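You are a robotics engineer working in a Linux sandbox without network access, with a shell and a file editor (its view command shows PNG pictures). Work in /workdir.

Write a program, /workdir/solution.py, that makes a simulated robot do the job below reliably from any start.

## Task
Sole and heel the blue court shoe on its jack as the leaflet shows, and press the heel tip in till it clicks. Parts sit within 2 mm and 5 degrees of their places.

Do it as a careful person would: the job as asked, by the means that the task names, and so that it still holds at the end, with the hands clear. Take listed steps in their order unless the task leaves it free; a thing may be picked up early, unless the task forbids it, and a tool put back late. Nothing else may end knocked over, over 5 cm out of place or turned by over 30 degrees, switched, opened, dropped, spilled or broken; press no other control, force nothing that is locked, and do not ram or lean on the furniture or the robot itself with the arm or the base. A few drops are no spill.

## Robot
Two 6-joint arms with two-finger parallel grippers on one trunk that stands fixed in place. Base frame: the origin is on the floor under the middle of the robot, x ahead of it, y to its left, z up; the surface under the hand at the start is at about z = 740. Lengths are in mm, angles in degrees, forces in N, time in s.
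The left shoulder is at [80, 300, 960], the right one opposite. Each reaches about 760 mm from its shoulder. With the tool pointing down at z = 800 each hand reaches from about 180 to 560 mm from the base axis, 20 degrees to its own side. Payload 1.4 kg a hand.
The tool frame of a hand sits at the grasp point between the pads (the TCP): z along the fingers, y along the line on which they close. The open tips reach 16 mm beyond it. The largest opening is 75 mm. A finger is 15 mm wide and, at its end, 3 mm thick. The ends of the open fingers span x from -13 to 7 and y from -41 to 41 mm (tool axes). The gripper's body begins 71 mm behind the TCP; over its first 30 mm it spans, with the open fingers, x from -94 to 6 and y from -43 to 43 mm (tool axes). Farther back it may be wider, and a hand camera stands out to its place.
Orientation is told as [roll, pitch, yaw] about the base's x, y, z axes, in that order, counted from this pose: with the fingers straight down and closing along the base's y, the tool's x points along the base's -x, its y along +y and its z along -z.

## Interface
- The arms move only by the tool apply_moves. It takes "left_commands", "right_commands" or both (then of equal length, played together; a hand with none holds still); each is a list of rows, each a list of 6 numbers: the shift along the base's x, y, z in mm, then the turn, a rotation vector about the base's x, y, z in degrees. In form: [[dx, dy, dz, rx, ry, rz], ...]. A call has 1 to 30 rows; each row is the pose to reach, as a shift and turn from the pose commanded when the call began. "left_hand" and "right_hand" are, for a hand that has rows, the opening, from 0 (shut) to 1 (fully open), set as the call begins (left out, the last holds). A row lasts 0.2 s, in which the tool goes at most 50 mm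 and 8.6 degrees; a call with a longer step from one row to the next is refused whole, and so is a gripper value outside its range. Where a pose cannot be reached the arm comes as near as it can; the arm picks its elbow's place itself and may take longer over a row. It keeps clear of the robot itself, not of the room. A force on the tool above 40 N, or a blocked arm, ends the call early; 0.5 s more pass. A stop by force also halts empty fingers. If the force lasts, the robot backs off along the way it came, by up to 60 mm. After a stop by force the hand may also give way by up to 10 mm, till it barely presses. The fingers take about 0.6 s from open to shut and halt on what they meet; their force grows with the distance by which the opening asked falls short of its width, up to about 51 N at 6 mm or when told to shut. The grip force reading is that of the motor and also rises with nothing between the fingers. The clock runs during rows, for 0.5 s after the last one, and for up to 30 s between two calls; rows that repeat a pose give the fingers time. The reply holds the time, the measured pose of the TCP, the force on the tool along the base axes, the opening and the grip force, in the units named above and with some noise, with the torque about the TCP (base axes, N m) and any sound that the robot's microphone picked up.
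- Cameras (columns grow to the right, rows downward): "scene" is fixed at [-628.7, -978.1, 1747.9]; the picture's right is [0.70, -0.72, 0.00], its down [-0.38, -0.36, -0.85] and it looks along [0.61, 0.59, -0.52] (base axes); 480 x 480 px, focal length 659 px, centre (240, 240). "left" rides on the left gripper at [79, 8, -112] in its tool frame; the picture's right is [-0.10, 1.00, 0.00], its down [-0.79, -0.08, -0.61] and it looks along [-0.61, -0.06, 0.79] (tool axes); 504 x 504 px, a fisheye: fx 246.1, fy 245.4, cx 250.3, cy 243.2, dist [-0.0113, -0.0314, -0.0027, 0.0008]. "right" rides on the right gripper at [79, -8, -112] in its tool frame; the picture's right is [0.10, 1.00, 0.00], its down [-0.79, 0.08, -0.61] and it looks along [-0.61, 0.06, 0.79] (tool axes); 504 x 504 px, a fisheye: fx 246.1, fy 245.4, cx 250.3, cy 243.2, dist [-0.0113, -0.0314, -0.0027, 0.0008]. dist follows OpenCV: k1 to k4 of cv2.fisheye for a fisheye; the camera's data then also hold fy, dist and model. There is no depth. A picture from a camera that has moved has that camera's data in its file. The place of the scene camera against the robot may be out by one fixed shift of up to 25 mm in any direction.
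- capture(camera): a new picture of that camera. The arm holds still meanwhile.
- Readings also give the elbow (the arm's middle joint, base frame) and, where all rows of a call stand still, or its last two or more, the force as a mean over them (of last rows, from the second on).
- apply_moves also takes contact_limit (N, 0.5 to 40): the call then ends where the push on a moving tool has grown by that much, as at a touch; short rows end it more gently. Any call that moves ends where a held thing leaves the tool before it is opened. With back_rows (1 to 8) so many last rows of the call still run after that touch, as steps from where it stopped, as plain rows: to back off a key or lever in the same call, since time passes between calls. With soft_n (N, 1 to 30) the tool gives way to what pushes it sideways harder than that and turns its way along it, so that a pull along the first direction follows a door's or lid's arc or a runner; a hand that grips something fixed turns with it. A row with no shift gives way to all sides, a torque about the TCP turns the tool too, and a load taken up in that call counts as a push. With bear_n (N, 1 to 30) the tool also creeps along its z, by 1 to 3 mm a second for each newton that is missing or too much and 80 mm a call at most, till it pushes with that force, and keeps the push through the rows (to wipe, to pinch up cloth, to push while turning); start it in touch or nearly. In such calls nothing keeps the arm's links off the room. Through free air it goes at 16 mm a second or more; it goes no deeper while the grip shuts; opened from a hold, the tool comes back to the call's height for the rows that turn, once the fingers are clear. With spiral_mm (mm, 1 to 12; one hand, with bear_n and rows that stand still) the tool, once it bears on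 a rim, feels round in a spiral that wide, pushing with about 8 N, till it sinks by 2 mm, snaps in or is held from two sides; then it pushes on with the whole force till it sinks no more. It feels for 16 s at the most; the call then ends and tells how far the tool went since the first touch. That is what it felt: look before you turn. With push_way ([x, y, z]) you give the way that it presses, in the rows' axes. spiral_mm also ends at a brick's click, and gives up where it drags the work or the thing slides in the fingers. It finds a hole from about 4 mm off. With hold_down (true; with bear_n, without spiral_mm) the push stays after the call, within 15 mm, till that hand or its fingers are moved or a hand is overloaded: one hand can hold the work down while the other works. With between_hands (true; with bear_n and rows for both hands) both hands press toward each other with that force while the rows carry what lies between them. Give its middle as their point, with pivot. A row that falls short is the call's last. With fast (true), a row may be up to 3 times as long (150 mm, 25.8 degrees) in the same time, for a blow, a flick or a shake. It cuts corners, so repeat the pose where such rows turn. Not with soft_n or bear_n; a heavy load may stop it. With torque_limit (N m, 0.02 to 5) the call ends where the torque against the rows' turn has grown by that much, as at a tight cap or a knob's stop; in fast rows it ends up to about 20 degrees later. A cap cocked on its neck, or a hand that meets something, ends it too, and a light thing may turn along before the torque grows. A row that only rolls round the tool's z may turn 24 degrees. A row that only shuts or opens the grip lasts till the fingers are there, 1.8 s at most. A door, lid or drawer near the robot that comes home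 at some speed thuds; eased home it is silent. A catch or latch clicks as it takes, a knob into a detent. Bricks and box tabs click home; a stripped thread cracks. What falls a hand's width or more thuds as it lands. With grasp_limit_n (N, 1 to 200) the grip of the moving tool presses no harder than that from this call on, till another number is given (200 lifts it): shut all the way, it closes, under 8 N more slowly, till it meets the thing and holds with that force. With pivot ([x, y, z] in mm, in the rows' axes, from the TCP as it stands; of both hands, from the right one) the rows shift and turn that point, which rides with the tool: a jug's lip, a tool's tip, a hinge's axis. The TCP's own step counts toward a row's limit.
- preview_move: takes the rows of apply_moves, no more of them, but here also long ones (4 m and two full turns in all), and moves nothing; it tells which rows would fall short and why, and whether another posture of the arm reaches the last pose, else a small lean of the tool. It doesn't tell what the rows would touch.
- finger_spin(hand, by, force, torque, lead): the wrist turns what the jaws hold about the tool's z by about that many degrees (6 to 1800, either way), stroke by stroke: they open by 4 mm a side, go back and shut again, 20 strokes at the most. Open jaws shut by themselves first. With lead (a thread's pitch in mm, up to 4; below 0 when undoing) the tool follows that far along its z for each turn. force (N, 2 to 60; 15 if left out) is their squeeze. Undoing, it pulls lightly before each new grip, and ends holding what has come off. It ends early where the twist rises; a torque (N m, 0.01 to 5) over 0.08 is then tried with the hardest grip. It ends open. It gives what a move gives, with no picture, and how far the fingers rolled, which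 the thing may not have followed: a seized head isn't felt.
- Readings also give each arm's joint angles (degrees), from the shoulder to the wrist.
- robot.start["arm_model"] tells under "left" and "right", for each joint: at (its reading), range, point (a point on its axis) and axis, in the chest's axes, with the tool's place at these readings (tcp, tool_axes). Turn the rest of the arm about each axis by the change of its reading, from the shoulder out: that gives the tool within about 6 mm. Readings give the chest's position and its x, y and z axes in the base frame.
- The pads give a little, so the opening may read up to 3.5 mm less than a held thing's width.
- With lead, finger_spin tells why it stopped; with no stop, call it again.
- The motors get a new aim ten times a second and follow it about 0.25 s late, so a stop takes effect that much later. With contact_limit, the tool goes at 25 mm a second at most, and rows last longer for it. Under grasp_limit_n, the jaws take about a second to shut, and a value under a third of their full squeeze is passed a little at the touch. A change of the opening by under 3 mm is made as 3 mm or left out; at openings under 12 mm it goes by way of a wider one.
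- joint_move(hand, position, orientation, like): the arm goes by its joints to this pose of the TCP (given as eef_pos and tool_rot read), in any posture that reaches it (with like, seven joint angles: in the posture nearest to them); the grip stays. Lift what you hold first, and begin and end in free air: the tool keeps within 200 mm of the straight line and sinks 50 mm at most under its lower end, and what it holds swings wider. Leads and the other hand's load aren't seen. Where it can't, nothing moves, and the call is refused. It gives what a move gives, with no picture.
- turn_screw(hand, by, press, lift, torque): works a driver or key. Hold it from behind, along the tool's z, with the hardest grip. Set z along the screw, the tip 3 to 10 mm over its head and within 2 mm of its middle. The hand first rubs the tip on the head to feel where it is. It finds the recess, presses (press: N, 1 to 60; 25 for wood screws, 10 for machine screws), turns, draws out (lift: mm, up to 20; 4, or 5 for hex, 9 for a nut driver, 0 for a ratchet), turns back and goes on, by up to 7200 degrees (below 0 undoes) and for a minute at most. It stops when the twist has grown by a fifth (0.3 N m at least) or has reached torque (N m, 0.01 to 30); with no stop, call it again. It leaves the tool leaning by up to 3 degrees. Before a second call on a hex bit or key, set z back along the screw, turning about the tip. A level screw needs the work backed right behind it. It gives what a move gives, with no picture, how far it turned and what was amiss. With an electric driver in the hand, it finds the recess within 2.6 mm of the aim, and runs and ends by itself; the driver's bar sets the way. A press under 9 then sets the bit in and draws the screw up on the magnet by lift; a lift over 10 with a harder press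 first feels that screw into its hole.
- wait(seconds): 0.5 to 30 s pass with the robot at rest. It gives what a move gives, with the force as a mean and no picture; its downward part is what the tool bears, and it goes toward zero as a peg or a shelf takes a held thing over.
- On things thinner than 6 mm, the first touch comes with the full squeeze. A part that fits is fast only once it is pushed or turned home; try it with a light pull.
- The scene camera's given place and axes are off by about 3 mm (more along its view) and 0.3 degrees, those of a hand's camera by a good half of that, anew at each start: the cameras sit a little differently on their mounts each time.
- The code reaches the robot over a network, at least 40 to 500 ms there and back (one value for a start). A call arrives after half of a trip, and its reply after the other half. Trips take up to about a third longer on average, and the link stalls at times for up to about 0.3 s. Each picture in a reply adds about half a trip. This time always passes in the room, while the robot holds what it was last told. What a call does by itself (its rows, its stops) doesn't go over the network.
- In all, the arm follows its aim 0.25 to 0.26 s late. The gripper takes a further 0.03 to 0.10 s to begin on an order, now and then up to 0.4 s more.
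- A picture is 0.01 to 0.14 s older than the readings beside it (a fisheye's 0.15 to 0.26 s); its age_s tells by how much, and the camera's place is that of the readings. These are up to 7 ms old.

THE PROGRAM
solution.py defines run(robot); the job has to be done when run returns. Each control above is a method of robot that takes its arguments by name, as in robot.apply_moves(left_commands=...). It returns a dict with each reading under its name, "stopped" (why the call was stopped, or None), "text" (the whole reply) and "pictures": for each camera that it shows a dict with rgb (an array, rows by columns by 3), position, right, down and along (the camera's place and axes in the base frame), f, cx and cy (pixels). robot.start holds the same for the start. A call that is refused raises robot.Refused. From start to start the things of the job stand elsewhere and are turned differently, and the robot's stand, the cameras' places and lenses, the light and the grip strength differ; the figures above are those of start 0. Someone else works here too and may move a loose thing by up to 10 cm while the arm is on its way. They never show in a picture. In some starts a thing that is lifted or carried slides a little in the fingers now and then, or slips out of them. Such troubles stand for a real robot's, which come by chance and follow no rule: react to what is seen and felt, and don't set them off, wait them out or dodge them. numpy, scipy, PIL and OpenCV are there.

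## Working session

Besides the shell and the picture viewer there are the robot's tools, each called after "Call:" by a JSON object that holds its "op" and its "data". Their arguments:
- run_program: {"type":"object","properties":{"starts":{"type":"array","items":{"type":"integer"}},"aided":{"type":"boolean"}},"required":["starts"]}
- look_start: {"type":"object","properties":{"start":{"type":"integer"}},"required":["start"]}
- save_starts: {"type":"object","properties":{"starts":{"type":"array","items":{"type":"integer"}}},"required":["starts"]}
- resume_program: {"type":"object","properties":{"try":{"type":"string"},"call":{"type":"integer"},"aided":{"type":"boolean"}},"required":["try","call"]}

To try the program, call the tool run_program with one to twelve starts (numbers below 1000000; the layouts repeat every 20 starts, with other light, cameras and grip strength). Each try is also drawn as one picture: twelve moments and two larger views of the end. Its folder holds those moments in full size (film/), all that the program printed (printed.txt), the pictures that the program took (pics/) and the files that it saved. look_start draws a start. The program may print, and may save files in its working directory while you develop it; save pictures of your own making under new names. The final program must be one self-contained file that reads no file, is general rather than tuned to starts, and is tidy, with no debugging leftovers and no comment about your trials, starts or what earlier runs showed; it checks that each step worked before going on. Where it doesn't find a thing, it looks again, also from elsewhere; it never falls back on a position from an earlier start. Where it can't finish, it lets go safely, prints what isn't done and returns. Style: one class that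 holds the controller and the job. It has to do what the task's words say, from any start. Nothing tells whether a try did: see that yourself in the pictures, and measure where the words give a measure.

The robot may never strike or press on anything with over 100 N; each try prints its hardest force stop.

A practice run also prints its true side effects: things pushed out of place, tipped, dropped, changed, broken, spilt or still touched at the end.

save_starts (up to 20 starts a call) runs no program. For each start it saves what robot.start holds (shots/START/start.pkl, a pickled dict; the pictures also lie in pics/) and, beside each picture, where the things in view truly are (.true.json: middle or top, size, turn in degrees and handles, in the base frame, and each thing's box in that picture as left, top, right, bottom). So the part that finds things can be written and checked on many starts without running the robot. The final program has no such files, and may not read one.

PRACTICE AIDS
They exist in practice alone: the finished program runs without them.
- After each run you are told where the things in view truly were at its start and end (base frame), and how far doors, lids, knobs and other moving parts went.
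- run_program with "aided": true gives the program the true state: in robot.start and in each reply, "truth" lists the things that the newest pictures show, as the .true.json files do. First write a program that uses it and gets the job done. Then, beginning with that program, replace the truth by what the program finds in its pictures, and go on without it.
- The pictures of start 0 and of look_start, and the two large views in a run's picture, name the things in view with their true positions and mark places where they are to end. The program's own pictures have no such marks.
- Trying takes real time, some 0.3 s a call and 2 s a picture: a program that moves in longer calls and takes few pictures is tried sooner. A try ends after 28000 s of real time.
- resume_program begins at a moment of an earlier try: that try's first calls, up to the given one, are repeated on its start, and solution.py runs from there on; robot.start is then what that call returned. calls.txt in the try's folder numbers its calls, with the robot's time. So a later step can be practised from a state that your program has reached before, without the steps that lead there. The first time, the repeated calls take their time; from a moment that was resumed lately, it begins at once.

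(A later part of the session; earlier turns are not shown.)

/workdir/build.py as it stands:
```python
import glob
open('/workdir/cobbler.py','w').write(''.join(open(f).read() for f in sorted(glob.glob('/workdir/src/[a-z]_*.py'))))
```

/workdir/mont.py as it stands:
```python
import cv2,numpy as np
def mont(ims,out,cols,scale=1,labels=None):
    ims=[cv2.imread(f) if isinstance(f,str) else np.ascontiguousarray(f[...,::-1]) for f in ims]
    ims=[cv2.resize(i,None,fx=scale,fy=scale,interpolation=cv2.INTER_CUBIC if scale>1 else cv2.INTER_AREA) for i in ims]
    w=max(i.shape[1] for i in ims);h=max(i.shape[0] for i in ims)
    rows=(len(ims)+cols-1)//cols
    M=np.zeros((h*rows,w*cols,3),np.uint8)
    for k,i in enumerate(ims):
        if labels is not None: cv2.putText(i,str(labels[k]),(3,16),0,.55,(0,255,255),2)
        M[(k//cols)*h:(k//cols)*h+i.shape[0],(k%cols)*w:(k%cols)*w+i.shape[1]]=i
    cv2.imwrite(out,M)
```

```bash
cd /workdir; cat src/e_a_state.py src/e_b_motion.py
```

```text
# ---------------------------------------------------------------- the controller and the job

ARM_ERRORS = np.array([  # what the readings do not show, as mean and spread; six numbers to a row
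    [np.zeros(6), np.array([2, 2, 2, 2, 2, 2]) * DEG],  # the joints' zero points
    [np.array([0, .05, .07, .3, 1, 0]) * DEG, np.array([0, .05, .07, .3, .5, .3]) * DEG],  # their give under load
    [np.array([-.15, 0, 0, 0, 0, 0]) * DEG, np.array([.08, .05, .05, .05, .05, .05]) * DEG],  # their play
    [np.zeros(6), np.array([.07, .05, .06, .1, .12, .12]) * DEG],  # what changes from move to move
    [np.zeros(6), spread(4, .5)],  # the shoulder's place
    [np.zeros(6), spread(1.5, .2)]])  # the camera's seat
SQUARE = np.arange(-16, 17, 4)
HOMES = {  # where to look first, against the shoe: middle, reach and headings
    'sole': ((-95, 140, -62), (80, 70), SQUARE), 'shank': ((-65, 210, -64), (80, 70), SQUARE),
    'cork': ((-160, -105, -85), (60, 60), SQUARE), 'tread': ((-30, -105, -85), (60, 60), SQUARE),
    'plate': ((-95, -195, -85), (60, 60), SQUARE), 'holder': ((-170, -195, -88), (60, 60), SQUARE),
    'heel': ((-80, -200, -84), (170, 130), None), 'tip': ((-80, -200, -92), (170, 130), None)}
SUPPORTS = {  # heights of a part's origin when it lies level on its stand, the board or the bench
    'shank': (760,), 'sole': (757.5,), 'cork': (718.3, 708.6, 700.6), 'tread': (712.1, 702.1, 694.1), 'heel': (741.5, 733.5),
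    'plate': (719.7, 709.7, 701.7), 'tip': (722.2,), 'holder': (722.2,)}
STANCES = {'tip': (-34, 0, 180)}
FRICTION = np.array([.15, 1, .45, .2, .25, .3]) * DEG


class Cobbler:
    """Keeps a joint estimate of the arms' errors and the things' poses, and does the job with it."""

    def __init__(self, robot):
        self.robot, self.reply = robot, robot.start
        self.random = np.random.default_rng(0)
        self.q = {hand: read_joints(hand, robot.start) for hand in SIDE}
        self.aim = dict(self.q)
        self.lag, self.bias = ({hand: np.zeros(6) for hand in SIDE} for _ in range(2))
        self.trust = dict.fromkeys(SIDE, 0)
        self.opening = dict.fromkeys(SIDE, 75.)
        self.fixtures = {'bench': frame([450, 0, TABLE]), 'anything': frame([430, 0, 900]),
                         'leaflet': frame([490, 0, TABLE]) @ turn(Y, 31)}
        self.poses, self.holder_of, self.views, self.done = {}, {}, [], []
        self.slots = {'left': np.arange(36), 'right': np.arange(36, 72)}
        self.slots.update({name: 72 + 6 * i + np.arange(6) for i, name in enumerate(MESH)})
        self.state, spreads = (np.r_[np.tile(ARM_ERRORS[:, k].ravel(), 2), np.zeros(6 * len(MESH))] for k in (0, 1))
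        self.doubt = np.diag(spreads ** 2)

    # ------------------------------------------------------------ the estimate

    def errors(self, hand, q):
        """How far the joints lie from these readings, the loads on them and the shoulder's true pose."""
        zero, give, play, wobble, stand, _ = self.state[self.slots[hand]].reshape(6, 6)
        load, shoulder = gravity_torques(*arm_chain(hand, q)), frame([60, 300 * SIDE[hand], 960])
        return zero + give * load + play * self.lag[hand] + wobble, load, shoulder @ screw(stand) @ inverse(shoulder)

    def tool(self, hand):
        """The true tool pose, and how its twist in the base frame depends on the state."""
        error, load, base = self.errors(hand, self.q[hand])
        T, points, axes = arm_chain(hand, self.q[hand] + error)
        joints, slope = joint_twists(points, axes), np.zeros((6, len(self.state)))
        slope[:, self.slots[hand][:30]] = np.c_[joints, joints * load, joints * self.lag[hand], joints, adjoint(frame(points[0]))]
        return base @ T, slope

    def eye(self, hand):
        T, slope = self.tool(hand)
        seat = self.slots[hand][30:]
        T = T @ CAMERA[hand] @ screw(self.state[seat])
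        slope[:, seat] = adjoint(T)
        return T, slope

    def locate(self, name):
        if name in SIDE:
            return self.tool(name)
        T, slope = self.tool(self.holder_of[name]) if name in self.holder_of else (np.eye(4), np.zeros((6, len(self.state))))
        T = T @ self.poses[name]
        slope[:, self.slots[name]] = adjoint(T)
        return T, slope

    def pose(self, name):
        return self.locate(name)[0]

    def relation(self, origin, name):
        """A thing's pose in a frame (given with its slope), and the slope of its own twist."""
        T, slope = self.locate(name)
        return inverse(origin[0]) @ T, adjoint(inverse(T)) @ (slope - origin[1])

    def absorb(self, relation, pose, curvature, pull=np.zeros(6)):
        """Kalman update with a measurement of a relative pose."""
        total = np.zeros(len(self.state))
        for _ in range(3):
            T, slope = relation()
            gain = self.doubt @ slope.T @ np.linalg.inv(np.eye(6) + curvature @ slope @ self.doubt @ slope.T)
            step = gain @ (pull + curvature @ (twist_of(inverse(T) @ pose) + slope @ total)) - total
            total += step
            self.state[:72] += step[:72]
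            for name in self.poses:
                self.poses[name] = self.poses[name] @ screw(step[self.slots[name]])
        self.doubt -= gain @ curvature @ slope @ self.doubt
        self.doubt = (self.doubt + self.doubt.T) / 2

    def loosen(self, name, shift, degrees):
        """Allow for a thing having moved by about so much along and about its own axes."""
        self.doubt[np.ix_(self.slots[name], self.slots[name])] += doubt_about(name, np.eye(4), shift, degrees)

    def put(self, name, pose, doubt):
        i = self.slots[name]
        self.poses[name] = pose
        self.holder_of.pop(name, None)
        self.doubt[i] = self.doubt[:, i] = 0
        self.doubt[np.ix_(i, i)] = doubt

    def hand_over(self, name, hand):
        """From now on the thing rides with this hand, or (None) with the bench."""
        origin = self.tool(hand) if hand else (np.eye(4), 0)
        self.poses[name], slope = self.relation(origin, name)
        self.holder_of.pop(name, None)
        if hand:
            self.holder_of[name] = hand
        change = np.eye(len(self.state))
        change[self.slots[name]] = slope
        self.doubt = change @ self.doubt @ change.T

    def expect(self, name, pose, shift, degrees, origin=None):
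        """Take in that a thing lies about so, in the base frame or in that of another thing."""
        self.absorb(lambda: self.relation(self.locate(origin) if origin else (np.eye(4), 0), name), pose,
                    np.linalg.inv(doubt_about(name, pose, shift, degrees)))

    def note(self, reply):
        """Take in the readings after a move."""
        self.reply = reply
        for hand in SIDE:
            q, wobble = read_joints(hand, reply), self.slots[hand][18:24]
            way = np.abs(q - self.q[hand]).max()
            kept = np.exp(-way / .3) * (.8 if way > .06 * DEG else 1)
            self.q[hand], self.opening[hand] = q, reply[hand + '_opening']
            self.lag[hand] = np.tanh(2 * (self.aim[hand] - q) / FRICTION)
            self.state[wobble] *= kept
            self.doubt[wobble] *= kept
            self.doubt[:, wobble] *= kept
            self.doubt[wobble, wobble] += (1 - kept ** 2) * ARM_ERRORS[3, 1] ** 2
        for name in self.holder_of:
            self.loosen(name, .08, .15)

    # ------------------------------------------------------------ seeing

    def stage(self, view, hand, tool=None):
        """Tell a view where its camera is (or would be, at that tool pose) and what may stand in its way."""
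        tools = {h: tool if h == hand and tool is not None else self.pose(h) for h in SIDE}
        view.pose = tools[hand] @ CAMERA[hand] @ screw(self.state[self.slots[hand][30:]])
        to_eye = inverse(view.pose)
        view.solids = {name: carry(to_eye @ self.pose(name), MESH[name].triangles) for name in self.poses}
        view.solids.update({h: carry(to_eye @ tools[h], finger_mesh(self.opening[h]).triangles) for h in SIDE})
        if 'shoe' in self.poses:
            corners = carry(to_eye @ self.fixtures['leaflet'], [(0, -215, 0), (0, 215, 0), (0, 215, 310), (0, -215, 310)])
            view.solids['leaflet'] = corners[[(0, 1, 2), (0, 2, 3)], :]
        centres, radii = arm_balls(OTHER[hand], self.true_joints(OTHER[hand]), hand_balls(OTHER[hand]))
        view.balls = np.c_[carry(to_eye, centres), radii]

    def observe(self, view, hand, name, loose=False):
        """Fit a thing where it is expected in a new picture, or near there if it is loose. A poor fit is not used."""
        T, slope = self.relation(self.eye(hand), name)
        pose, doubt = view.pose @ T, slope @ self.doubt @ slope.T
        fit = search(view, name, pose, doubt, self.random, 2)
        if loose and fit.points > 12:
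            for shift, degrees in ((1, 2), (3, 7)):
                if fit.quality < .88:
                    again = search(view, name, pose, doubt + doubt_about(name, np.eye(4), shift, degrees), self.random, 2)
                    if again.quality > max(.55, fit.quality + .09) and again.points > .7 * fit.points:
                        fit = again
                        self.loosen(name, shift, degrees)
        fit.good = fit.points > 12 and fit.quality > .5
        if fit.good:
            self.trust_fit(view, hand, name, fit, doubt_about(name, np.eye(4), .12, 25 / np.ptp(MESH[name].points[:, 0])))
        return fit

    def trust_fit(self, view, hand, name, fit, floor):
        soften = np.linalg.inv(np.eye(6) + fit.curvature @ floor)
        self.absorb(lambda: self.relation(self.eye(hand), name), inverse(view.pose) @ fit.pose, soften @ fit.curvature, soften @ fit.pull)
        self.stage(view, hand)

    def observe_fingers(self, view, hand):
        """Learn how the camera sits from where it shows its own fingers."""
        self.stage(view, hand)
        T, slope = self.relation(self.eye(hand), hand)
        fit = refine(view, hand, finger_mesh(self.opening[hand]), view.pose @ T, slope @ self.doubt @ slope.T, (4, 3, 2, 1.5, 1))
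        if fit.quality > .5:
            self.trust_fit(view, hand, hand, fit, np.diag(spread(.25, .2) ** 2))

    def detect(self, views, name, middle, reach, headings=None):
        """The best fit of a thing anywhere round this middle."""
        size, others = np.ptp(MESH[name].points[:, 0]), {other: self.pose(other) for other in self.poses if other != name}
        x, y = (np.arange(-r, r + 1, 3.) for r in reach)
        grid = middle + np.stack(np.broadcast_arrays(x[:, None], y, 0), -1)
        free = np.all([grid[..., 0] > 0] + [box_distance(other, T, grid) > 5 for other, T in others.items()], 0)
        if headings is None:
            headings = np.linspace(0, 360, int(18 + size / 4), endpoint=False)
        stances, lean = [turn(Y, angle) for angle in STANCES.get(name, (0,))], 12 if name == 'tip' else 3.5
        guesses = [(score - .02 * k, pose, best) for spot, best in blobs(views, name, grid, free)
                   for k, (score, pose) in enumerate(sweep(best[0], name, spot, stances, headings))]
        fits = []
        for _, pose, best in sorted(guesses, key=lambda guess: -guess[0])[:{'tip': 14, 'heel': 8}.get(name, 4)]:
            ray = np.r_[pose[:3, :3].T @ unit(carry(pose, MESH[name].middle) - best[0].pose[:3, 3]), 0, 0, 0]
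            doubt = doubt_about(name, pose, 1.5 + size / 40, [lean, lean, 3 + 250 / size]) + np.outer(ray, ray) * 8 ** 2
            fit = weigh(best[:4], name, pose, doubt, self.random)
            points = carry(fit.pose, MESH[name].points)
            if points[:, 2].min() > TABLE - 9 and all(box_distance(other, T, points).min() > -6 for other, T in others.items()):
                fits.append(fit)
        return max(fits, key=lambda fit: fit.score, default=None)

    def true_joints(self, hand):
        return arm_joints(hand, self.pose(hand))

    # ------------------------------------------------------------ keeping clear

    def obstacles(self):
        return {**self.fixtures, **{name: T for name, T in self.poses.items() if name not in self.holder_of}}

    def riding(self, hand):
        """Balls that ride on the tool: fingers, gripper, camera and what is held."""
        held = [carry(self.poses[name], MESH[name].points[::12]) for name, holder in self.holder_of.items() if holder == hand]
        return np.vstack([finger_balls(self.opening[hand]), hand_balls(hand)] + [np.c_[p, np.zeros(len(p))] for p in held])

    def clearance(self, hand, q, riding=None, skip=()):
        """The least distance between the arm and anything else, for each row of true joint angles."""
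        centres, radii = arm_balls(hand, q, self.riding(hand) if riding is None else riding)
        d = centres[..., 0] - 130
        for name, T in self.obstacles().items():
            if name not in skip:
                d = np.minimum(d, box_distance(name, T, centres))
        if OTHER[hand] not in skip:
            d = np.minimum(d, self.distance_to_arm(OTHER[hand], centres) - 8)
        return (d - radii).min(-1)

    def distance_to_arm(self, hand, points):
        centres, radii = arm_balls(hand, self.true_joints(hand), self.riding(hand))
        squares = (points ** 2).sum(-1)[..., None] - 2 * points @ centres.T + (centres ** 2).sum(-1)
        return (np.sqrt(np.maximum(squares, 0)) - radii).min(-1)

    def room(self, hand, q):
        """Degrees left to the nearest joint limit, for true joint angles."""
        return np.minimum(joint_room(q) + 1, joint_room(q + self.q[hand] - self.true_joints(hand)))

    def route(self, hand, goal):
        """Corners of a path in true joint angles that keeps clear of everything, or None."""
        ends = np.array([self.true_joints(hand), goal])
        tight = self.clearance(hand, ends) - 3

        def free(a, b):
            path = np.linspace(a, b, 22)
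            need = (tight + 35 * np.linalg.norm(path[..., None, :] - ends, axis=-1)).min(-1)
            return (self.clearance(hand, path) > np.minimum(need, 22)).all(0)

        def length(*corners):
            return sum(np.linalg.norm(b - a, axis=-1) for a, b in zip(corners, corners[1:]))

        if free(*ends):
            return [goal]
        lifted = arm_joints(hand, frame(np.outer([40, 80, 130], Z))[:, None] @ arm_chain(hand, ends)[0]).reshape(-1, 6)
        for scatter in (.15, .3, .45):
            via = ends[0] + (goal - ends[0]) * self.random.uniform(0, 1, (300, 1))
            via = np.r_[lifted, via + scatter * (self.random.normal(size=(300, 6)) * [.6, 1, 1, 1, 1, 1] - [0, 1, 0, 0, 0, 0])]
            via = via[(self.room(hand, via) > 2) & (self.clearance(hand, via) > 25)]
            via = via[np.argsort(length(ends[0], via, goal))[:45]]
            if len(via):
                first, last = (free(end + 0 * via, via) for end in ends)
                if (first & last).any():
                    return [via[first & last][0], goal]
                for a, b in sorted(((a, b) for a in via[first] for b in via[last]), key=lambda ab: length(ends[0], *ab, goal))[:40]:
                    if free(a, b):
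                        return [a, b, goal]
        return None

    # ------------------------------------------------------------ moving

    def readings_for(self, hand, T):
        """The joint readings at which the tool truly has this pose."""
        error, _, base = self.errors(hand, arm_joints(hand, T))
        return arm_joints(hand, inverse(base) @ T) - error

    def send(self, hand, aims, opening=None, **options):
        """Command the arm through these joint angles, with more rows where a step is too long for one."""
        corners, aims = [self.aim[hand]] + list(aims), []
        for a, b in zip(corners, corners[1:]):
            T = arm_chain(hand, np.linspace(a, b, 9))[0]
            steps = max(np.linalg.norm(np.diff(T[:, :3, 3], axis=0), axis=1).max() / 40,
                        np.linalg.norm(rotation_vector(T[1:] @ inverse(T[:-1])), axis=1).max() / 7.5)
            aims += list(np.linspace(a, b, int(8 * steps) + 2)[1:])
        if opening is not None:
            options[hand + '_hand'] = float(np.clip(opening / 75, 0, 1))
        for i in range(0, len(aims), 30):
            before, T = arm_chain(hand, self.aim[hand])[0], arm_chain(hand, np.array(aims[i:i + 30]))[0]
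            options[hand + '_commands'] = np.c_[T[:, :3, 3] - before[:3, 3], rotation_vector(T @ inverse(before))].tolist()
            self.aim[hand] = aims[i:i + 30][-1]
            self.note(self.robot.apply_moves(**options))
            if self.reply['stopped']:
                self.aim[hand], self.trust[hand] = self.q[hand], 0
                return False
        return True

    def set_fingers(self, hand, opening):
        self.send(hand, [self.aim[hand]] * 2, opening)

    def travel(self, hand, goal, opening=None):
        """Go to a tool pose by a free way. Tells whether the hand got there."""
        corners = self.route(hand, arm_joints(hand, goal))
        if corners is None:
            return False
        self.bias[hand], self.trust[hand] = np.zeros(6), 0
        return self.send(hand, np.repeat([self.readings_for(hand, arm_chain(hand, q)[0]) for q in corners], 2, 0), opening)

    def park(self, hand):
        return self.travel(hand, frame([340, 300 * SIDE[hand], 970]) @ turn(Y, -20) @ DOWN, 75)

    def slide(self, hand, goal, step=6):
        """Go straight to a nearby pose, with each joint's aim ahead of it by what its friction takes."""
        start = self.pose(hand)
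        twist = twist_of(inverse(start) @ goal)
        shares = np.linspace(0, 1, int(np.linalg.norm(twist[:3]) / step) + 2)[1:-1]
        path = [self.readings_for(hand, T) for T in [start @ screw(twist * share) for share in shares] + [goal]]
        way = path[-1] - self.q[hand]
        lead = FRICTION * np.clip(way / (.15 * DEG), -1, 1) + self.bias[hand]
        return self.send(hand, [q + lead for q in path + path[-1:]])

    def glide(self, hand, goal, hop=8):
        """Hop up and come down on a pose so that every joint arrives moving, and learn by how much it misses."""
        q, top = (self.readings_for(hand, frame(Z * lift) @ goal) for lift in (0, hop))
        side = np.where(np.abs(top - q) > .25 * DEG, np.sign(top - q), -1)
        top = q + side * np.maximum(np.abs(top - q), .25 * DEG)
        aims = [top + side * FRICTION * 1.2] * 2 + [q + (top - q) * share - side * FRICTION for share in (.7, .35, .1, 0, 0)]
        if self.send(hand, np.array(aims) + self.bias[hand]):
            self.trust[hand] += 1
            self.bias[hand] = self.bias[hand] + (q - self.q[hand]) / min(self.trust[hand], 3)

    def settle(self, hand, goal, miss, hop=8, tries=10):
        """Glide to the pose that goal() gives till miss() is under 1, asking a little less each time."""
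        for k in range(tries):
            self.glide(hand, goal(), hop)
            if miss() < 1 + .06 * k:
                break

    # ------------------------------------------------------------ looking

    def look(self, hand, loose=None):
        """Take a picture and update all that is near; the loose thing may have moved since it was last seen."""
        view = prepare(self.robot.capture(camera=hand)['pictures'][hand])
        self.stage(view, hand)
        fits = {}
        for name in sorted(self.poses, key=lambda name: (name == loose, name != 'shoe', -len(MESH[name].points))):
            if name == loose or np.linalg.norm(carry(self.pose(name), MESH[name].middle) - view.pose[:3, 3]) < 320:
                self.loosen(name, .03, .02)
                fits[name] = self.observe(view, hand, name, name == loose)
        self.views = self.views[-5:] + [view]
        return fits

    def viewpoints(self, hand, target, way, distance, count=1):
        """Tool poses from which the hand's camera sees the target along about this way, the best first."""
        n, draw = 10000, self.random.uniform
        T = turn(Z, draw(-120, 120, n)) @ turn(Y, draw(-70, 35, n)) @ turn(X, draw(-35, 35, n)) @ DOWN
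        up, aside, far = draw(-.05, .6, n), draw(-.4, .4, n), distance * draw(.8, 1.9, n)
        ray = (T[:, :3, :3] @ unit(np.c_[-np.tan(up), aside, np.ones(n)])[..., None])[..., 0]
        T[:, :3, 3] = target - ray * far[:, None] - carry(T, CAMERA[hand][:3, 3])
        q = arm_joints(hand, T)
        cost = ((np.arccos(np.clip(ray @ unit(np.asarray(way, float)), -1, 1)) / (14 * DEG)) ** 2 + (5 * np.log(far / distance)) ** 2
                + ((up - .22) / .3) ** 2 + (aside / .3) ** 2 + np.abs(q - self.q[hand]).sum(1) * .5)
        order, good = np.argsort(cost), []
        order = order[self.room(hand, q[order]) > 3]
        for batch in np.array_split(order, len(order) // 150 + 1):
            sight = target - ray[batch, None] * np.linspace(40, far[batch] - 20, 8).T[..., None]
            free = self.distance_to_arm(OTHER[hand], sight) > 5
            for name in ('shoe', 'leaflet'):
                if name in self.obstacles():
                    free &= box_distance(name, self.obstacles()[name], sight) > 2
            good += list(T[batch[free.all(1) & (self.clearance(hand, q[batch]) > 24)]])
            if len(good) >= count:
                break
        return good[:count]

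    def view(self, hand, target, way, distance, loose=None):
        """Look at a point from about this way. Gives the fits, or None where the hand cannot get there."""
        for T in self.viewpoints(hand, np.asarray(target, float), way, distance, 3):
            if self.travel(hand, T, 75):
                return self.look(hand, loose)
        return None

    def information(self, hand, T, name):
        """What a picture from this tool pose would tell about a thing's twist."""
        view = Record(**vars(self.views[-1]))
        self.stage(view, hand, T)
        edge = outline(view, name, MESH[name], self.pose(name))
        A = (edge.normals[:, None] @ edge.slope)[:, 0]
        return A.T @ (A * edge.weight[:, None])

    def watch(self, name):
        """Bring the free hand to where its camera adds most to what the holding hand sees of a part."""
        holder = self.holder_of[name]
        hand, middle = OTHER[holder], carry(self.pose(name), MESH[name].middle)
        known = self.information(holder, self.pose(holder), name) + np.linalg.inv(doubt_about(name, np.eye(4), 1, 1))
        poses = [T for ahead, down in ((0, .4), (.5, .5), (0, 1), (.7, 1.2), (-.4, .7))
                 for T in self.viewpoints(hand, middle, [ahead, -SIDE[hand], -down], 130 + np.ptp(MESH[name].points[:, 0]) / 4, 2)]
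        slopes = np.vstack([np.c_[np.eye(3), -skew(p)] for p in ring(np.array(GUIDES[name][0]), FACES[name][0])])
        poses.sort(key=lambda T: np.trace(slopes @ np.linalg.solve(known + self.information(hand, T, name), slopes.T)))
        return any(self.travel(hand, T, 75) for T in poses[:4])
```

```bash
cd /workdir; cat src/e_c_job.py; cat tracing.py harness.py replay.py
```

```text
    # ------------------------------------------------------------ finding things

    def find_shoe(self):
        target = np.array([440, 20, 865.])
        for hand, way in [('left', (.25, -.15, -1)), ('right', (.25, .15, -1)), ('left', (.5, -.5, -1)), ('right', (.5, .5, -1))] * 2:
            if self.view(hand, target, way, 290) is None:
                continue
            view = self.views[-1]
            fit = self.detect([view], 'shoe', np.array([450, 20, 865.]), (190, 230), np.arange(-24, 25, 6))
            if fit and fit.quality > .5:
                target = carry(fit.pose, MESH['shoe'].middle)
                fit = search(view, 'shoe', fit.pose, doubt_about('shoe', fit.pose, 2, 2), self.random)
                if fit.quality > .7 and fit.points > 190:
                    break
            self.park(hand)
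        else:
            raise RuntimeError('the shoe is not to be seen')
        level = frame([*fit.pose[:2, 3], SEAT_HEIGHT]) @ turn(Z, heading(fit.pose))
        self.put('shoe', level, doubt_about('shoe', level, [30, 30, .01], [.01, .01, 5]))
        self.trust_fit(view, hand, 'shoe', fit, doubt_about('shoe', np.eye(4), .5, .3))
        del self.fixtures['anything']
        for name, T in (('bench', frame([-90, 0, TABLE - SEAT_HEIGHT])), ('leaflet', frame([31, 0, TABLE - SEAT_HEIGHT]) @ turn(Y, 31)),
                        ('rest', frame([-90, 190, -35])), ('board', frame([-90, -170, -60]))):
            self.fixtures[name] = self.pose('shoe') @ T
        return hand

    def recent_views(self, name):
        """The last pictures, with the things that now stand in their way."""
        for view in self.views:
            view.solids.pop(name, None)
            view.solids.update({other: carry(inverse(view.pose) @ T, MESH[other].triangles)
                                for other, T in self.poses.items() if other != name and other not in self.holder_of})
        return self.views

    def spot(self, name, middle, reach, headings=None):
        """Search the last pictures for a thing. Tells whether it was found."""
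        fit = self.detect(self.recent_views(name), name, middle, reach, headings)
        if fit is None or fit.score < .56:
            return False
        self.put(name, fit.pose, fit.doubt + doubt_about(name, fit.pose, 1, .7))
        return True

    def rest_level(self, name):
        """Where a thing is seen to lie level at the height of a known support, take that as exact."""
        T, middle = self.pose(name), MESH[name].middle
        for height in SUPPORTS[name]:
            if tilt(T) < 4 and abs(carry(T, middle)[2] - middle[2] - height) < 3:
                level = turn(Z, heading(T))
                level[:3, 3] = [*(carry(T, middle) - carry(level, middle))[:2], height]
                self.expect(name, level, [99, 99, .4], [.2, .2, 99])

    def survey(self):
        """Find the shoe and the parts; seeing them from several sides also calibrates both arms."""
        for hand in SIDE:
            self.observe_fingers(prepare(self.robot.start['pictures'][hand]), hand)
        first = self.find_shoe()
        for hand in (first, OTHER[first]):
            s, homes = SIDE[hand], {name: home for name, home in HOMES.items() if home[0][1] * SIDE[hand] > 0}
            for way, distance in (((.2, -.3 * s, -1), 250), ((.3, -s, -1), 200), ((1, -.2 * s, -1), 210)):
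                self.view(hand, carry(self.pose('shoe'), MESH['shoe'].middle * [1, 0, 0] + 20 * Z), way, distance)
            self.views = []
            middle = np.mean([home[0] for home in homes.values()], 0)
            for shift, way in (((0, 0, 0), (.2, 0, -1)), ((-40, 0, 0), (.5, .4 * s, -1)), ((30, 0, 0), (.4, -.5 * s, -1)), ((-30, 30 * s, 0), (0, -.2 * s, -1))):
                self.view(hand, carry(self.pose('shoe'), middle + shift), way, 210)
                for name, (place, reach, headings) in homes.items():
                    if name not in self.poses and len(self.views) > (2 if name == 'tip' else 0):
                        self.spot(name, carry(self.pose('shoe'), place), reach, headings)
            for name in homes:
                if name in self.poses:
                    self.rest_level(name)
            self.park(hand)
        for fixture, name, T in (('board', 'cork', frame([-96, -41, 29.4])), ('rest', 'sole', frame([-92, 25, -9]))):
            if name in self.poses:
                self.fixtures[fixture] = self.pose(name) @ T

    # ------------------------------------------------------------ picking up

    def grip_costs(self, hand, name, pose, lift, skip):
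        """For each way to hold a part, what it costs to do so at this pose and above it; infinite where it cannot."""
        grips = HOLDS[name]
        q = arm_joints(hand, frame(np.outer([0, lift], Z))[:, None] @ pose @ grips.poses)
        room, costs = self.room(hand, q).min(0), np.full(len(grips.widths), np.inf)
        for width in np.unique(grips.widths.round()):
            i = np.flatnonzero((room > 2) & (grips.widths.round() == width))
            if len(i):
                body = self.clearance(hand, q[0, i], hand_balls(hand), (OTHER[hand],))
                fingers = self.clearance(hand, q[0, i], finger_balls(width + 10), (OTHER[hand], name, *skip))
                cost = np.maximum(0, 2 - room[i] / 6) ** 2 + np.maximum(0, 2 - body / 9) ** 2 + np.maximum(0, 2 - fingers / 2) ** 2
                costs[i] = np.where((body > 5) & (fingers > .5), cost + np.maximum(0, 3 - q[0, i, 2] / .35), np.inf)
        return costs

    def choose_grip(self, name):
        options = []
        for hand in SIDE:
            costs = (self.grip_costs(hand, name, self.pose(name), 45, ()) + HOLDS[name].costs
                     + self.grip_costs(hand, name, self.pose('shoe'), GUIDES[name][1][0] + 25, ('shoe', *self.done)))
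            options.append((costs.min(), hand, costs.argmin()))
        cost, hand, k = min(options)
        if np.isinf(cost):
            raise RuntimeError('no hand can take the %s to the shoe' % name)
        return hand, HOLDS[name].poses[k], HOLDS[name].widths[k]

    def pick(self, name, hand, grip, width):
        """Take a part with this grip and lift it. Tells whether the hand holds it."""
        def goal(lift=0):
            return frame(Z * lift) @ self.pose(name) @ grip

        def miss():
            off = carry(inverse(self.pose(name)) @ self.pose(hand), 13 * Z) - carry(grip, 13 * Z)
            return np.abs(off / [2, 2, GRIPS[name][2]]).max()

        if not self.travel(hand, goal(45), 75) or not self.look(hand, name)[name].good:
            return False
        for lift in (25, 10):
            self.glide(hand, goal(lift))
            if not self.look(hand, name)[name].good:
                return False
        self.set_fingers(hand, width + 11)
        for _ in range(3):
            self.settle(hand, goal, miss)
            if not self.look(hand, name)[name].good:
                self.slide(hand, goal(45), 12)
                return False
            if miss() < 1.4:
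                break
        self.set_fingers(hand, 0)
        self.hand_over(name, hand)
        self.expect_gripped(name, grip)
        self.slide(hand, frame(Z * 35) @ self.pose(hand), 8)
        self.look(hand, name)
        return self.holds(name, width)

    def expect_gripped(self, name, grip):
        self.loosen(name, [.7, 2, .4], [1.5, 1.5, 3])
        self.expect(name, inverse(grip), [99, .7, 99], [99, 99, 3], self.holder_of[name])

    def holds(self, name, width):
        return abs(self.opening[self.holder_of[name]] - width) < 7

    # ------------------------------------------------------------ fitting

    def offsets(self, name):
        """Where the part's guide points lie against their places, in the shoe's frame."""
        points = ring(np.array(GUIDES[name][0]), 0)
        points[:, 2] = FACES[name][0] + arch(points[:, 0]) - TIP_PIN[1] * (name == 'tip')
        return carry(inverse(self.pose('shoe')) @ self.pose(name), points) - points

    def inspect(self, name):
        """Look at a part with both cameras; tells whether one of them saw it."""
        return any([self.look(hand, name)[name].good for hand in SIDE])

    def fit(self, name):
        """Thread the held part on the post and the pins, and let go of it on its seat."""
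        hand, lifts = self.holder_of[name], GUIDES[name][1]

        def goal(lift):
            return self.pose('shoe') @ frame(Z * lift) @ inverse(self.poses[name])

        def miss(lift):
            off = self.offsets(name)
            return max(np.linalg.norm(off[:, :2], axis=1).max() / .6, abs(off[:, 2].mean() - lift) / 1.6)

        if not self.travel(hand, goal(lifts[0] + 25)):
            raise RuntimeError('no free way to the shoe')
        self.look(hand, name)
        self.glide(hand, goal(lifts[0] + 12))
        self.watch(name)
        self.inspect(name)
        for lift in lifts:
            self.slide(hand, goal(lift + 7))
            self.inspect(name)
            for _ in range(6):
                for _ in range(3):
                    self.settle(hand, lambda: goal(lift + 2.5), lambda: miss(lift + 2.5))
                    self.inspect(name)
                    if miss(lift + 2.5) < 1.4:
                        break
                self.slide(hand, goal(lift - 5), 2.5)
                self.loosen(name, .3, 1)
                self.inspect(name)
                if self.offsets(name)[:, 2].max() < lift - 2:
                    break
                self.slide(hand, frame(Z * 8) @ self.pose(hand))
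                self.inspect(name)
        self.slide(hand, goal(-2), 4)
        self.inspect(name)
        self.set_fingers(hand, self.opening[hand] + 10)
        self.hand_over(name, None)
        self.loosen(name, 1, 1.5)
        self.slide(hand, frame(Z * 40) @ self.pose(hand), 8)
        self.inspect(name)
        self.expect(name, np.eye(4), .4, .4, 'shoe')
        self.done.append(name)
        self.slide(hand, frame(Z * 25) @ self.pose(hand), 15)

    def mount(self, name):
        hand, grip, width = self.choose_grip(name)
        self.park(OTHER[hand])
        if not self.pick(name, hand, grip, width):
            raise RuntimeError('the %s was not picked up' % name)
        self.fit(name)
"""dev only: a Cobbler that logs what it does to trace.txt and pickles estimates"""
from replay import *
import traceback
def f(a,d=1): return '['+' '.join(('%.'+str(d)+'f')%x for x in np.ravel(a))+']'
class Traced(Cobbler):
    def __init__(s,r):
        super().__init__(r); s.out=open('trace.txt','w'); s.est=open('est.pk','wb'); s.cur=None; s.t0=time.time(); s.tr={}
    def say(s,*a): print(s.robot.n,*a,file=s.out,flush=True)
    def __getstate__(s): return {k:v for k,v in vars(s).items() if k not in('robot','out','est')}
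    def checkpoint(s): pickle.dump(s.__getstate__(),open(f'state{s.robot.n}.pk','wb')); s.say('checkpoint')
    def status(s):
        k=s.cur
        if k not in s.poses: return ''
        if k in s.holder_of:
            h=s.holder_of[k]; T=inverse(s.grip)@inverse(s.poses[k]) if hasattr(s,'grip') else np.eye(4); o='inhand %s %s'%(f(carry(T,13*Z)-13*Z),f(rotation_vector(T)))
        else: o='at %s t%.1f h%.1f'%(f(carry(s.pose(k),MESH[k].middle)),tilt(s.pose(k)),heading(s.pose(k)))
        if k in GUIDES and np.abs(s.offsets(k)[:,:2]).max()<25: o+=' off %s r%s'%(f(s.offsets(k)),f(rotation_vector(inverse(s.pose('shoe'))@s.pose(k))))
        return o
    def look(s,hand,loose=None):
        t=time.process_time(); F=super().look(hand,loose)
        s.say(' look',hand[0],' '.join('%s%s %.2f/%d'%(k[:3],'' if v.good else '!',v.quality,v.points) for k,v in F.items() if v.points>12 or k==loose),'|',s.status(),'%.1fs'%(time.process_time()-t))
        v=s.views[-1]; pickle.dump((s.robot.n,hand,v.pose,{k:s.pose(k) for k in [*s.poses,*SIDE]},v.balls,dict(s.opening),dict(s.q),dict(s.lag),s.state.copy(),s.cur),s.est); s.est.flush()
        return F
    def note(s,o):
        super().note(o); x=[l for l in o['text'].split('\n') if not l.startswith(('clock','left','right','chest'))]
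        if o['stopped'] or x: s.say('  REPLY',o['stopped'],x)
    def glide(s,hand,goal,hop=8):
        super().glide(hand,goal,hop); s.say('  glide',hand[0],f(s.pose(hand)[:3,3]-goal[:3,3]),'b',f(s.bias[hand]/DEG,2))
    def slide(s,hand,goal,step=6):
        a=s.pose(hand); r=super().slide(hand,goal,step); s.say('  slide',hand[0],f(goal[:3,3]-a[:3,3]),'miss',f(s.pose(hand)[:3,3]-goal[:3,3]),'F',f(s.reply[hand+'_wrist_force'])); return r
    def travel(s,hand,goal,opening=None):
        t=time.process_time(); r=super().travel(hand,goal,opening); s.say(' travel',hand[0],f(goal[:3,3],0),r,'%.1fs'%(time.process_time()-t)); return r
    def set_fingers(s,hand,o):
        super().set_fingers(hand,o); s.say(' fingers',hand[0],'%.1f ->'%o,s.opening[hand],s.reply[hand+'_finger_force'])
    def detect(s,views,name,*a):
        t=time.process_time(); r=super().detect(views,name,*a); s.say(' detect',name,r and 'score %.2f q %.2f at %s t%.0f h%.0f'%(r.score,r.quality,f(carry(r.pose,MESH[name].middle),0),tilt(r.pose),heading(r.pose)),'%.1fs'%(time.process_time()-t)); return r
    def pick(s,name,hand,grip,width):
        s.grip=grip; s.say('PICK',name,hand,'way',f(grip[:3,2],2),'close',f(grip[:3,1],2),'width %.1f'%width); return super().pick(name,hand,grip,width)
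    def fit(s,name): s.say('FIT',name); return super().fit(name)
    def mount(s,name): s.cur=name; s.checkpoint(); s.say('MOUNT',name,'clock',s.reply['clock'],'real %.0f'%(time.time()-s.t0)); return super().mount(name)
def guarded(c,job):
    try: job()
    except Exception: t=traceback.format_exc(); c.say(t); print(t[-300:])
    c.say('END clock',c.reply['clock'],'real %.0f'%(time.time()-c.t0))
"""dev only: logging proxy, fake robot, log loading"""
import os; os.environ['OMP_NUM_THREADS']='1'; os.environ['OPENBLAS_NUM_THREADS']='1'
import pickle,sys,time,glob,numpy as np,cv2
np.set_printoptions(suppress=True,precision=2,linewidth=200)
def pack(o):
    if 'pictures' not in o or not o['pictures']: return o
    return {**o,'pictures':{k:{**p,'rgb':cv2.imencode('.png',p['rgb'],[cv2.IMWRITE_PNG_COMPRESSION,1])[1]} for k,p in o['pictures'].items()}}
def unpack(o):
    if 'pictures' not in o or not o['pictures']: return o
    return {**o,'pictures':{k:{**p,'rgb':cv2.imdecode(p['rgb'],1)} for k,p in o['pictures'].items()}}
class Logged:
    def __init__(s,r):
        s.r=r; s.start=r.start; s.Refused=r.Refused; s.f=open('log.pk','wb'); s.n=0; s.tag=''; s.put('start',{},r.start)
    def put(s,n,k,o): pickle.dump((n,k,pack(o),s.tag),s.f); s.f.flush()
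    def __getattr__(s,n):
        def f(**k):
            o=getattr(s.r,n)(**k); s.n+=1; s.put(n,k,o); return o
        return f
def load(run):
    f=open(glob.glob(f'/workdir/runs/{run}/log.pk')[0],'rb'); L=[]
    while True:
        try: n,k,o,t=pickle.load(f)
        except EOFError: return L
        L.append((n,k,unpack(o),t))
class Fake:
    """ideal kinematic robot that checks rows"""
    class Refused(Exception): pass
    def __init__(s,n):
        import cobbler as c; s.c=c; s.start=pickle.load(open(f'/workdir/shots/{n}/start.pkl','rb')); s.o=dict(s.start); s.clock=0
        s.T={h:c.arm_chain(h,c.read_joints(h,s.start))[0] for h in c.SIDE}
        import json; s.truth=[t for k in ('scene','left','right') for t in json.load(open(f'/workdir/shots/{n}/pics/000_{k}.true.json'))['things']]; s.start['truth']=s.truth
    def apply_moves(s,**k):
        c=s.c; s.o=dict(s.o,pictures={})
        for h in c.SIDE:
            if h+'_commands' not in k: continue
            r=np.array(k[h+'_commands']); assert 1<=len(r)<=30; s.clock+=.2*len(r)+.7
            T=c.frame(s.T[h][:3,3]+r[:,:3],c.Rotation.from_rotvec(r[:,3:],degrees=True).as_matrix()@s.T[h][:3,:3]); A=np.r_[[s.T[h]],T]
            assert np.linalg.norm(np.diff(A[:,:3,3],axis=0),axis=1).max()<50 and np.linalg.norm(c.rotation_vector(A[1:]@c.inverse(A[:-1])),axis=1).max()<8.6
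            s.T[h]=T[-1]; q=c.arm_joints(h,T); assert c.joint_room(q).min()>-2,q/c.DEG; g=-c.SIDE[h]
            s.o[h+'_eef_pos']=T[-1,:3,3]; s.o[h+'_joint angles']=np.insert(q[-1]/c.DEG*[g,1,1,1,g,g]+[0,0,0,0,90,0],2,0)
            if h+'_hand' in k: s.o[h+'_opening']=75*k[h+'_hand']
        s.o['clock']=s.clock; return s.o
    def wait(s,seconds): s.clock+=seconds; return s.o
    def capture(s,camera): s.clock+=1; return {'pictures':{camera:s.start['pictures'][camera]},'truth':s.truth}
"""dev only: feed a log to the estimator"""
from harness import *
from cobbler import *
import cobbler as cb
from mont import mont
NAMES={'steel shank':'shank','leather sole':'sole','cork filler':'cork','rubber tread':'tread','block heel':'heel','heel plate':'plate','heel tip':'tip','unsoled court shoe':'shoe'}
def truths(o): return {NAMES.get(t['name'],t['name']):t for t in o.get('truth',[])}
def steps(L,c):
    """yields (i,hand,picture,truth,tag) for captures, keeps c's readings and aims"""
    for i,(n,k,o,t) in enumerate(L):
        if n=='apply_moves':
            for h in SIDE:
                if h+'_commands' in k:
                    r=np.array(k[h+'_commands'][-1]); T=arm_chain(h,c.aim[h])[0]
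                    c.aim[h]=arm_joints(h,frame(T[:3,3]+r[:3],Rotation.from_rotvec(r[3:],degrees=True).as_matrix()@T[:3,:3]))
        if 'left_eef_pos' in o and n!='start': c.note(o)
        if n in('capture','start'):
            for h,p in o['pictures'].items():
                if h!='scene': yield i,h,p,truths(o),t
def overlay(view,rgb,items,size=None,n=400,g=.7):
    """items: (name,mesh,pose); crop round the first one; upright"""
    E=[outline(view,*it) for it in items]; u=E[0].pixels if len(E[0].pixels) else np.array([[250,150.]])
    m=(u.min(0)+u.max(0))/2; s=size or max(np.ptp(u,axis=0).max()*1.25,60); k=n/s
    A=np.array([[-k,0,n/2+k*m[0]],[0,-k,n/2+k*m[1]]]); im=cv2.warpAffine((255*(rgb/255.)**g).astype(np.uint8),A,(n,n),flags=cv2.INTER_CUBIC)
    for e,col in zip(E,[(255,0,0),(0,255,0),(0,255,255),(255,0,255),(255,255,0)]*3):
        for x,y in (e.pixels@A[:,:2].T+A[:,2]+.5).astype(int):
            if 0<=x<n and 0<=y<n: im[y,x:x+1+(k>3)]=col
    return im
```

```bash
cd /workdir; python3 build.py; python3 -c "import cobbler"; ls runs | tail -5
```

```text
011_start18
011_start2
011_start3
011_start4
011_start8
```

Call:
{"op": "run_program", "data": {"starts": [17,0,12,4], "aided": true}}

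```text
start 17: the program ran to its end; ended at 472 s after 334 calls; force stops 0; side effects: none; picture: runs/012_start17/film.png
truly, at the start (base frame, mm): steel shank middle [458.0, 230.0, 779.0], turned 173.0 degrees; leather sole middle [409.0, 157.0, 782.0], turned 173.0 degrees; cork filler middle [357.0, -98.0, 759.0], turned -180.0 degrees; rubber tread middle [487.0, -98.0, 760.0], turned -180.0 degrees; block heel middle [499.0, -186.0, 764.0], turned 180.0 degrees; heel plate middle [424.0, -186.0, 759.0], turned 180.0 degrees; heel tip middle [532.0, -268.0, 748.0], turned -42.0 degrees; white strap middle [435.0, -305.0, 744.0]; white strap end middle [347.0, -304.0, 746.0], turned -90.0 degrees; black strap middle [435.0, -364.0, 743.0]; black strap end middle [324.0, -364.0, 746.0], turned -90.0 degrees; sole rest middle [412.0, 182.0, 770.0], turned 173.0 degrees; white strap end middle [523.0, -304.0, 746.0], turned -90.0 degrees; tagged party shoe middle [390.0, 450.0, 760.0], turned -2.0 degrees; black strap end middle [546.0, -364.0, 746.0], turned -90.0 degrees; cork sandal sole middle [435.0, -469.0, 760.0], turned 0.0 degrees
truly, at the end (base frame, mm): leather sole middle [425.0, 20.0, 869.0], turned 180.0 degrees; rubber tread middle [351.0, 23.0, 893.0], turned 180.0 degrees; block heel middle [499.0, -186.0, 764.0], turned 180.0 degrees; heel plate middle [424.0, -186.0, 759.0], turned 180.0 degrees; heel tip middle [532.0, -268.0, 748.0], turned -42.0 degrees; unsoled court shoe middle [425.0, 21.0, 830.0], turned 180.0 degrees; sole rest middle [412.0, 182.0, 770.0], turned 173.0 degrees; leaflet middle [647.0, 5.0, 873.0], turned -90.0 degrees; parts board middle [425.0, -138.0, 752.0], turned -90.0 degrees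; tagged party shoe middle [390.0, 450.0, 760.0], turned -2.0 degrees; white strap end middle [347.0, -304.0, 746.0], turned -90.0 degrees; white strap middle [435.0, -305.0, 744.0]; white strap end middle [523.0, -304.0, 746.0], turned -90.0 degrees
truly, parts that move: pink shoe box right lid wing turns from 90 (shut) to 0 (open) degrees: 0 at the start, 0 to 0 on the way, 0 at the end; pink shoe box right inner wall turns from 90 (shut) to 0 (open) degrees: 0 at the start, 0 to 0 on the way, 0 at the end; pink shoe box right back ear turns from 90 (shut) to 0 (open) degrees: 0 at the start, 0 to 0 on the way, 0 at the end; pink shoe box right wall top turns from 90 (shut) to 0 (open) degrees: 0 at the start, 0 to 0 on the way, 0 at the end

start 0: the program ran to its end; ended at 117 s after 93 calls; force stops 0; side effects: none; picture: runs/012_start0/film.png
truly, at the start (base frame, mm): steel shank middle [457.0, 172.0, 779.0], turned 178.0 degrees; leather sole middle [415.0, 94.0, 782.0], turned 178.0 degrees; cork filler middle [347.0, -144.0, 759.0], turned -177.0 degrees; rubber tread middle [477.0, -137.0, 760.0], turned -177.0 degrees; block heel middle [493.0, -225.0, 764.0], turned -177.0 degrees; heel plate middle [419.0, -228.0, 759.0], turned -177.0 degrees; heel tip middle [321.0, -311.0, 750.0], turned -155.0 degrees; white strap end middle [347.0, -354.0, 746.0], turned -90.0 degrees; white strap middle [435.0, -355.0, 744.0]; tagged party shoe middle [390.0, 400.0, 760.0], turned -2.0 degrees; parts board middle [417.0, -180.0, 752.0], turned -87.0 degrees; black strap middle [435.0, -414.0, 743.0]; black strap end middle [324.0, -414.0, 746.0], turned -90.0 degrees; white strap end middle [523.0, -354.0, 746.0], turned -90.0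 degrees; sole rest middle [416.0, 120.0, 770.0], turned 178.0 degrees; black strap end middle [546.0, -414.0, 746.0], turned -90.0 degrees
truly, at the end (base frame, mm): steel shank middle [465.0, -30.0, 864.0], turned -180.0 degrees; leather sole middle [416.0, 94.0, 782.0], turned 178.0 degrees; cork filler middle [347.0, -144.0, 759.0], turned -177.0 degrees; rubber tread middle [477.0, -137.0, 760.0], turned -177.0 degrees; block heel middle [493.0, -225.0, 764.0], turned -177.0 degrees; heel plate middle [419.0, -228.0, 759.0], turned -177.0 degrees; heel tip middle [321.0, -311.0, 750.0], turned -155.0 degrees; unsoled court shoe middle [425.0, -29.0, 830.0], turned -180.0 degrees; parts board middle [417.0, -180.0, 752.0], turned -87.0 degrees; leaflet middle [646.0, -30.0, 873.0], turned -90.0 degrees; sole rest middle [417.0, 119.0, 770.0], turned 178.0 degrees; white strap middle [435.0, -355.0, 744.0]; white strap end middle [523.0, -354.0, 746.0], turned -90.0 degrees; white strap end middle [347.0, -354.0, 746.0], turned -90.0 degrees; black strap middle [435.0, -414.0, 743.0]; black strap end middle [546.0, -414.0, 746.0], turned -90.0 degrees
truly, parts that move: pink shoe box right back ear turns from 90 (shut) to 0 (open) degrees: 0 at the start, 0 to 0 on the way, 0 at the end; pink shoe box right lid wing turns from 90 (shut) to 0 (open) degrees: 0 at the start, 0 to 0 on the way, 0 at the end; pink shoe box right inner wall turns from 90 (shut) to 0 (open) degrees: 0 at the start, 0 to 0 on the way, 0 at the end; pink shoe box right wall top turns from 90 (shut) to 0 (open) degrees: 0 at the start, 0 to 0 on the way, 0 at the end
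ler.py", line 1256, in mount
    hand, grip, width = self.choose_grip(name)
                        ~~~~~~~~~~~~~~~~^^^^^^
  File "/workdir/cobbler.py", line 1159, in choose_grip
    raise RuntimeError('no hand can take the %s to the shoe' % name)
RuntimeError: no hand can take the cork to the shoe

start 12: the program ran to its end; ended at 113 s after 78 calls; force stops 0; side effects: none; picture: runs/012_start12/film.png
truly, at the start (base frame, mm): steel shank middle [408.0, 238.0, 779.0], turned -180.0 degrees; leather sole middle [368.0, 159.0, 782.0], turned -180.0 degrees; cork filler middle [301.0, -84.0, 759.0], turned -177.0 degrees; rubber tread middle [431.0, -78.0, 760.0], turned -177.0 degrees; block heel middle [447.0, -165.0, 764.0], turned -177.0 degrees; heel plate middle [373.0, -169.0, 759.0], turned -177.0 degrees; heel tip middle [416.0, -281.0, 748.0], turned 3.0 degrees; white strap middle [385.0, -305.0, 744.0]; white strap end middle [473.0, -304.0, 746.0], turned -90.0 degrees; black strap middle [385.0, -364.0, 743.0]; white strap end middle [297.0, -304.0, 746.0], turned -90.0 degrees; black strap end middle [496.0, -364.0, 746.0], turned -90.0 degrees; sole rest middle [368.0, 184.0, 770.0], turned -180.0 degrees; black strap end middle [274.0, -364.0, 746.0], turned -90.0 degrees; tagged party shoe middle [340.0, 450.0, 760.0], turned -2.0 degrees; cork sandal sole middle [385.0, -469.0, 760.0], turned 0.0 degrees
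truly, at the end (base frame, mm): steel shank middle [415.0, 20.0, 864.0], turned -179.0 degrees; leather sole middle [368.0, 159.0, 782.0], turned 180.0 degrees; cork filler middle [301.0, -84.0, 759.0], turned -177.0 degrees; rubber tread middle [431.0, -78.0, 760.0], turned -177.0 degrees; block heel middle [447.0, -165.0, 764.0], turned -177.0 degrees; heel plate middle [373.0, -169.0, 759.0], turned -177.0 degrees; heel tip middle [416.0, -281.0, 748.0], turned 3.0 degrees; unsoled court shoe middle [375.0, 21.0, 830.0], turned -179.0 degrees; leaflet middle [596.0, 20.0, 873.0], turned -90.0 degrees; parts board middle [371.0, -121.0, 752.0], turned -87.0 degrees; sole rest middle [369.0, 184.0, 770.0], turned 180.0 degrees; white strap end middle [473.0, -304.0, 746.0], turned -90.0 degrees; white strap middle [385.0, -305.0, 744.0]; white strap end middle [297.0, -304.0, 746.0], turned -90.0 degrees; black strap end middle [496.0, -364.0, 746.0], turned -90.0 degrees; black strap middle [385.0, -364.0, 743.0]
truly, parts that move: pink shoe box right inner wall turns from 90 (shut) to 0 (open) degrees: 0 at the start, 0 to 0 on the way, 0 at the end; pink shoe box right lid wing turns from 90 (shut) to 0 (open) degrees: 0 at the start, 0 to 0 on the way, 0 at the end; pink shoe box right back ear turns from 90 (shut) to 0 (open) degrees: 0 at the start, 0 to 0 on the way, 0 at the end; pink shoe box right wall top turns from 90 (shut) to 0 (open) degrees: 0 at the start, 0 to 0 on the way, 0 at the end
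ler.py", line 1256, in mount
    hand, grip, width = self.choose_grip(name)
                        ~~~~~~~~~~~~~~~~^^^^^^
  File "/workdir/cobbler.py", line 1159, in choose_grip
    raise RuntimeError('no hand can take the %s to the shoe' % name)
RuntimeError: no hand can take the cork to the shoe

start 4: the program ran to its end; ended at 47 s after 32 calls; force stops 0; side effects: none; picture: runs/012_start4/film.png
truly, at the start (base frame, mm): steel shank middle [542.0, 294.0, 779.0], turned -179.0 degrees; leather sole middle [504.0, 215.0, 782.0], turned -179.0 degrees; cork filler middle [454.0, -49.0, 759.0], turned -179.0 degrees; rubber tread middle [584.0, -47.0, 760.0], turned -179.0 degrees; block heel middle [399.0, -215.0, 756.0], turned -2.0 degrees; heel plate middle [523.0, -136.0, 759.0], turned -179.0 degrees; heel tip middle [557.0, -231.0, 748.0], turned -108.0 degrees; black strap end middle [424.0, -314.0, 746.0], turned -90.0 degrees; white strap end middle [447.0, -254.0, 746.0], turned -90.0 degrees; sole rest middle [504.0, 240.0, 770.0], turned -179.0 degrees; black strap middle [535.0, -314.0, 743.0]; white strap middle [535.0, -255.0, 744.0]; cork sandal sole middle [535.0, -419.0, 760.0], turned 0.0 degrees; tagged party shoe middle [490.0, 500.0, 760.0], turned -2.0 degrees; white strap end middle [623.0, -254.0, 746.0], turned -89.0 degrees; unsoled court shoe middle [525.0, 71.0, 830.0], turned -180.0 degrees
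truly, at the end (base frame, mm): steel shank middle [542.0, 294.0, 779.0], turned -179.0 degrees; leather sole middle [504.0, 215.0, 782.0], turned -179.0 degrees; cork filler middle [454.0, -49.0, 759.0], turned -179.0 degrees; rubber tread middle [584.0, -47.0, 760.0], turned -179.0 degrees; block heel middle [399.0, -215.0, 756.0], turned -2.0 degrees; heel plate middle [523.0, -136.0, 759.0], turned -179.0 degrees; heel tip middle [557.0, -231.0, 748.0], turned -108.0 degrees; black strap end middle [424.0, -314.0, 746.0], turned -90.0 degrees; white strap end middle [447.0, -254.0, 746.0], turned -90.0 degrees; sole rest middle [504.0, 240.0, 770.0], turned -179.0 degrees; black strap middle [535.0, -314.0, 743.0]; white strap middle [535.0, -255.0, 744.0]; cork sandal sole middle [535.0, -419.0, 760.0], turned 0.0 degrees; unsoled court shoe middle [525.0, 71.0, 830.0], turned -180.0 degrees; pink shoe box right inner wall middle [298.0, 526.0, 741.0], turned to 0.0 degrees (shut 90.0, open 0.0); tagged party shoe middle [490.0, 500.0, 760.0], turned -2.0 degrees
truly, parts that move: pink shoe box right inner wall turns from 90 (shut) to 0 (open) degrees: 0 at the start, 0 to 0 on the way, 0 at the end; pink shoe box right wall top turns from 90 (shut) to 0 (open) degrees: 0 at the start, 0 to 0 on the way, 0 at the end
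er.py", line 1256, in mount
    hand, grip, width = self.choose_grip(name)
                        ~~~~~~~~~~~~~~~~^^^^^^
  File "/workdir/cobbler.py", line 1159, in choose_grip
    raise RuntimeError('no hand can take the %s to the shoe' % name)
RuntimeError: no hand can take the shank to the shoe
```

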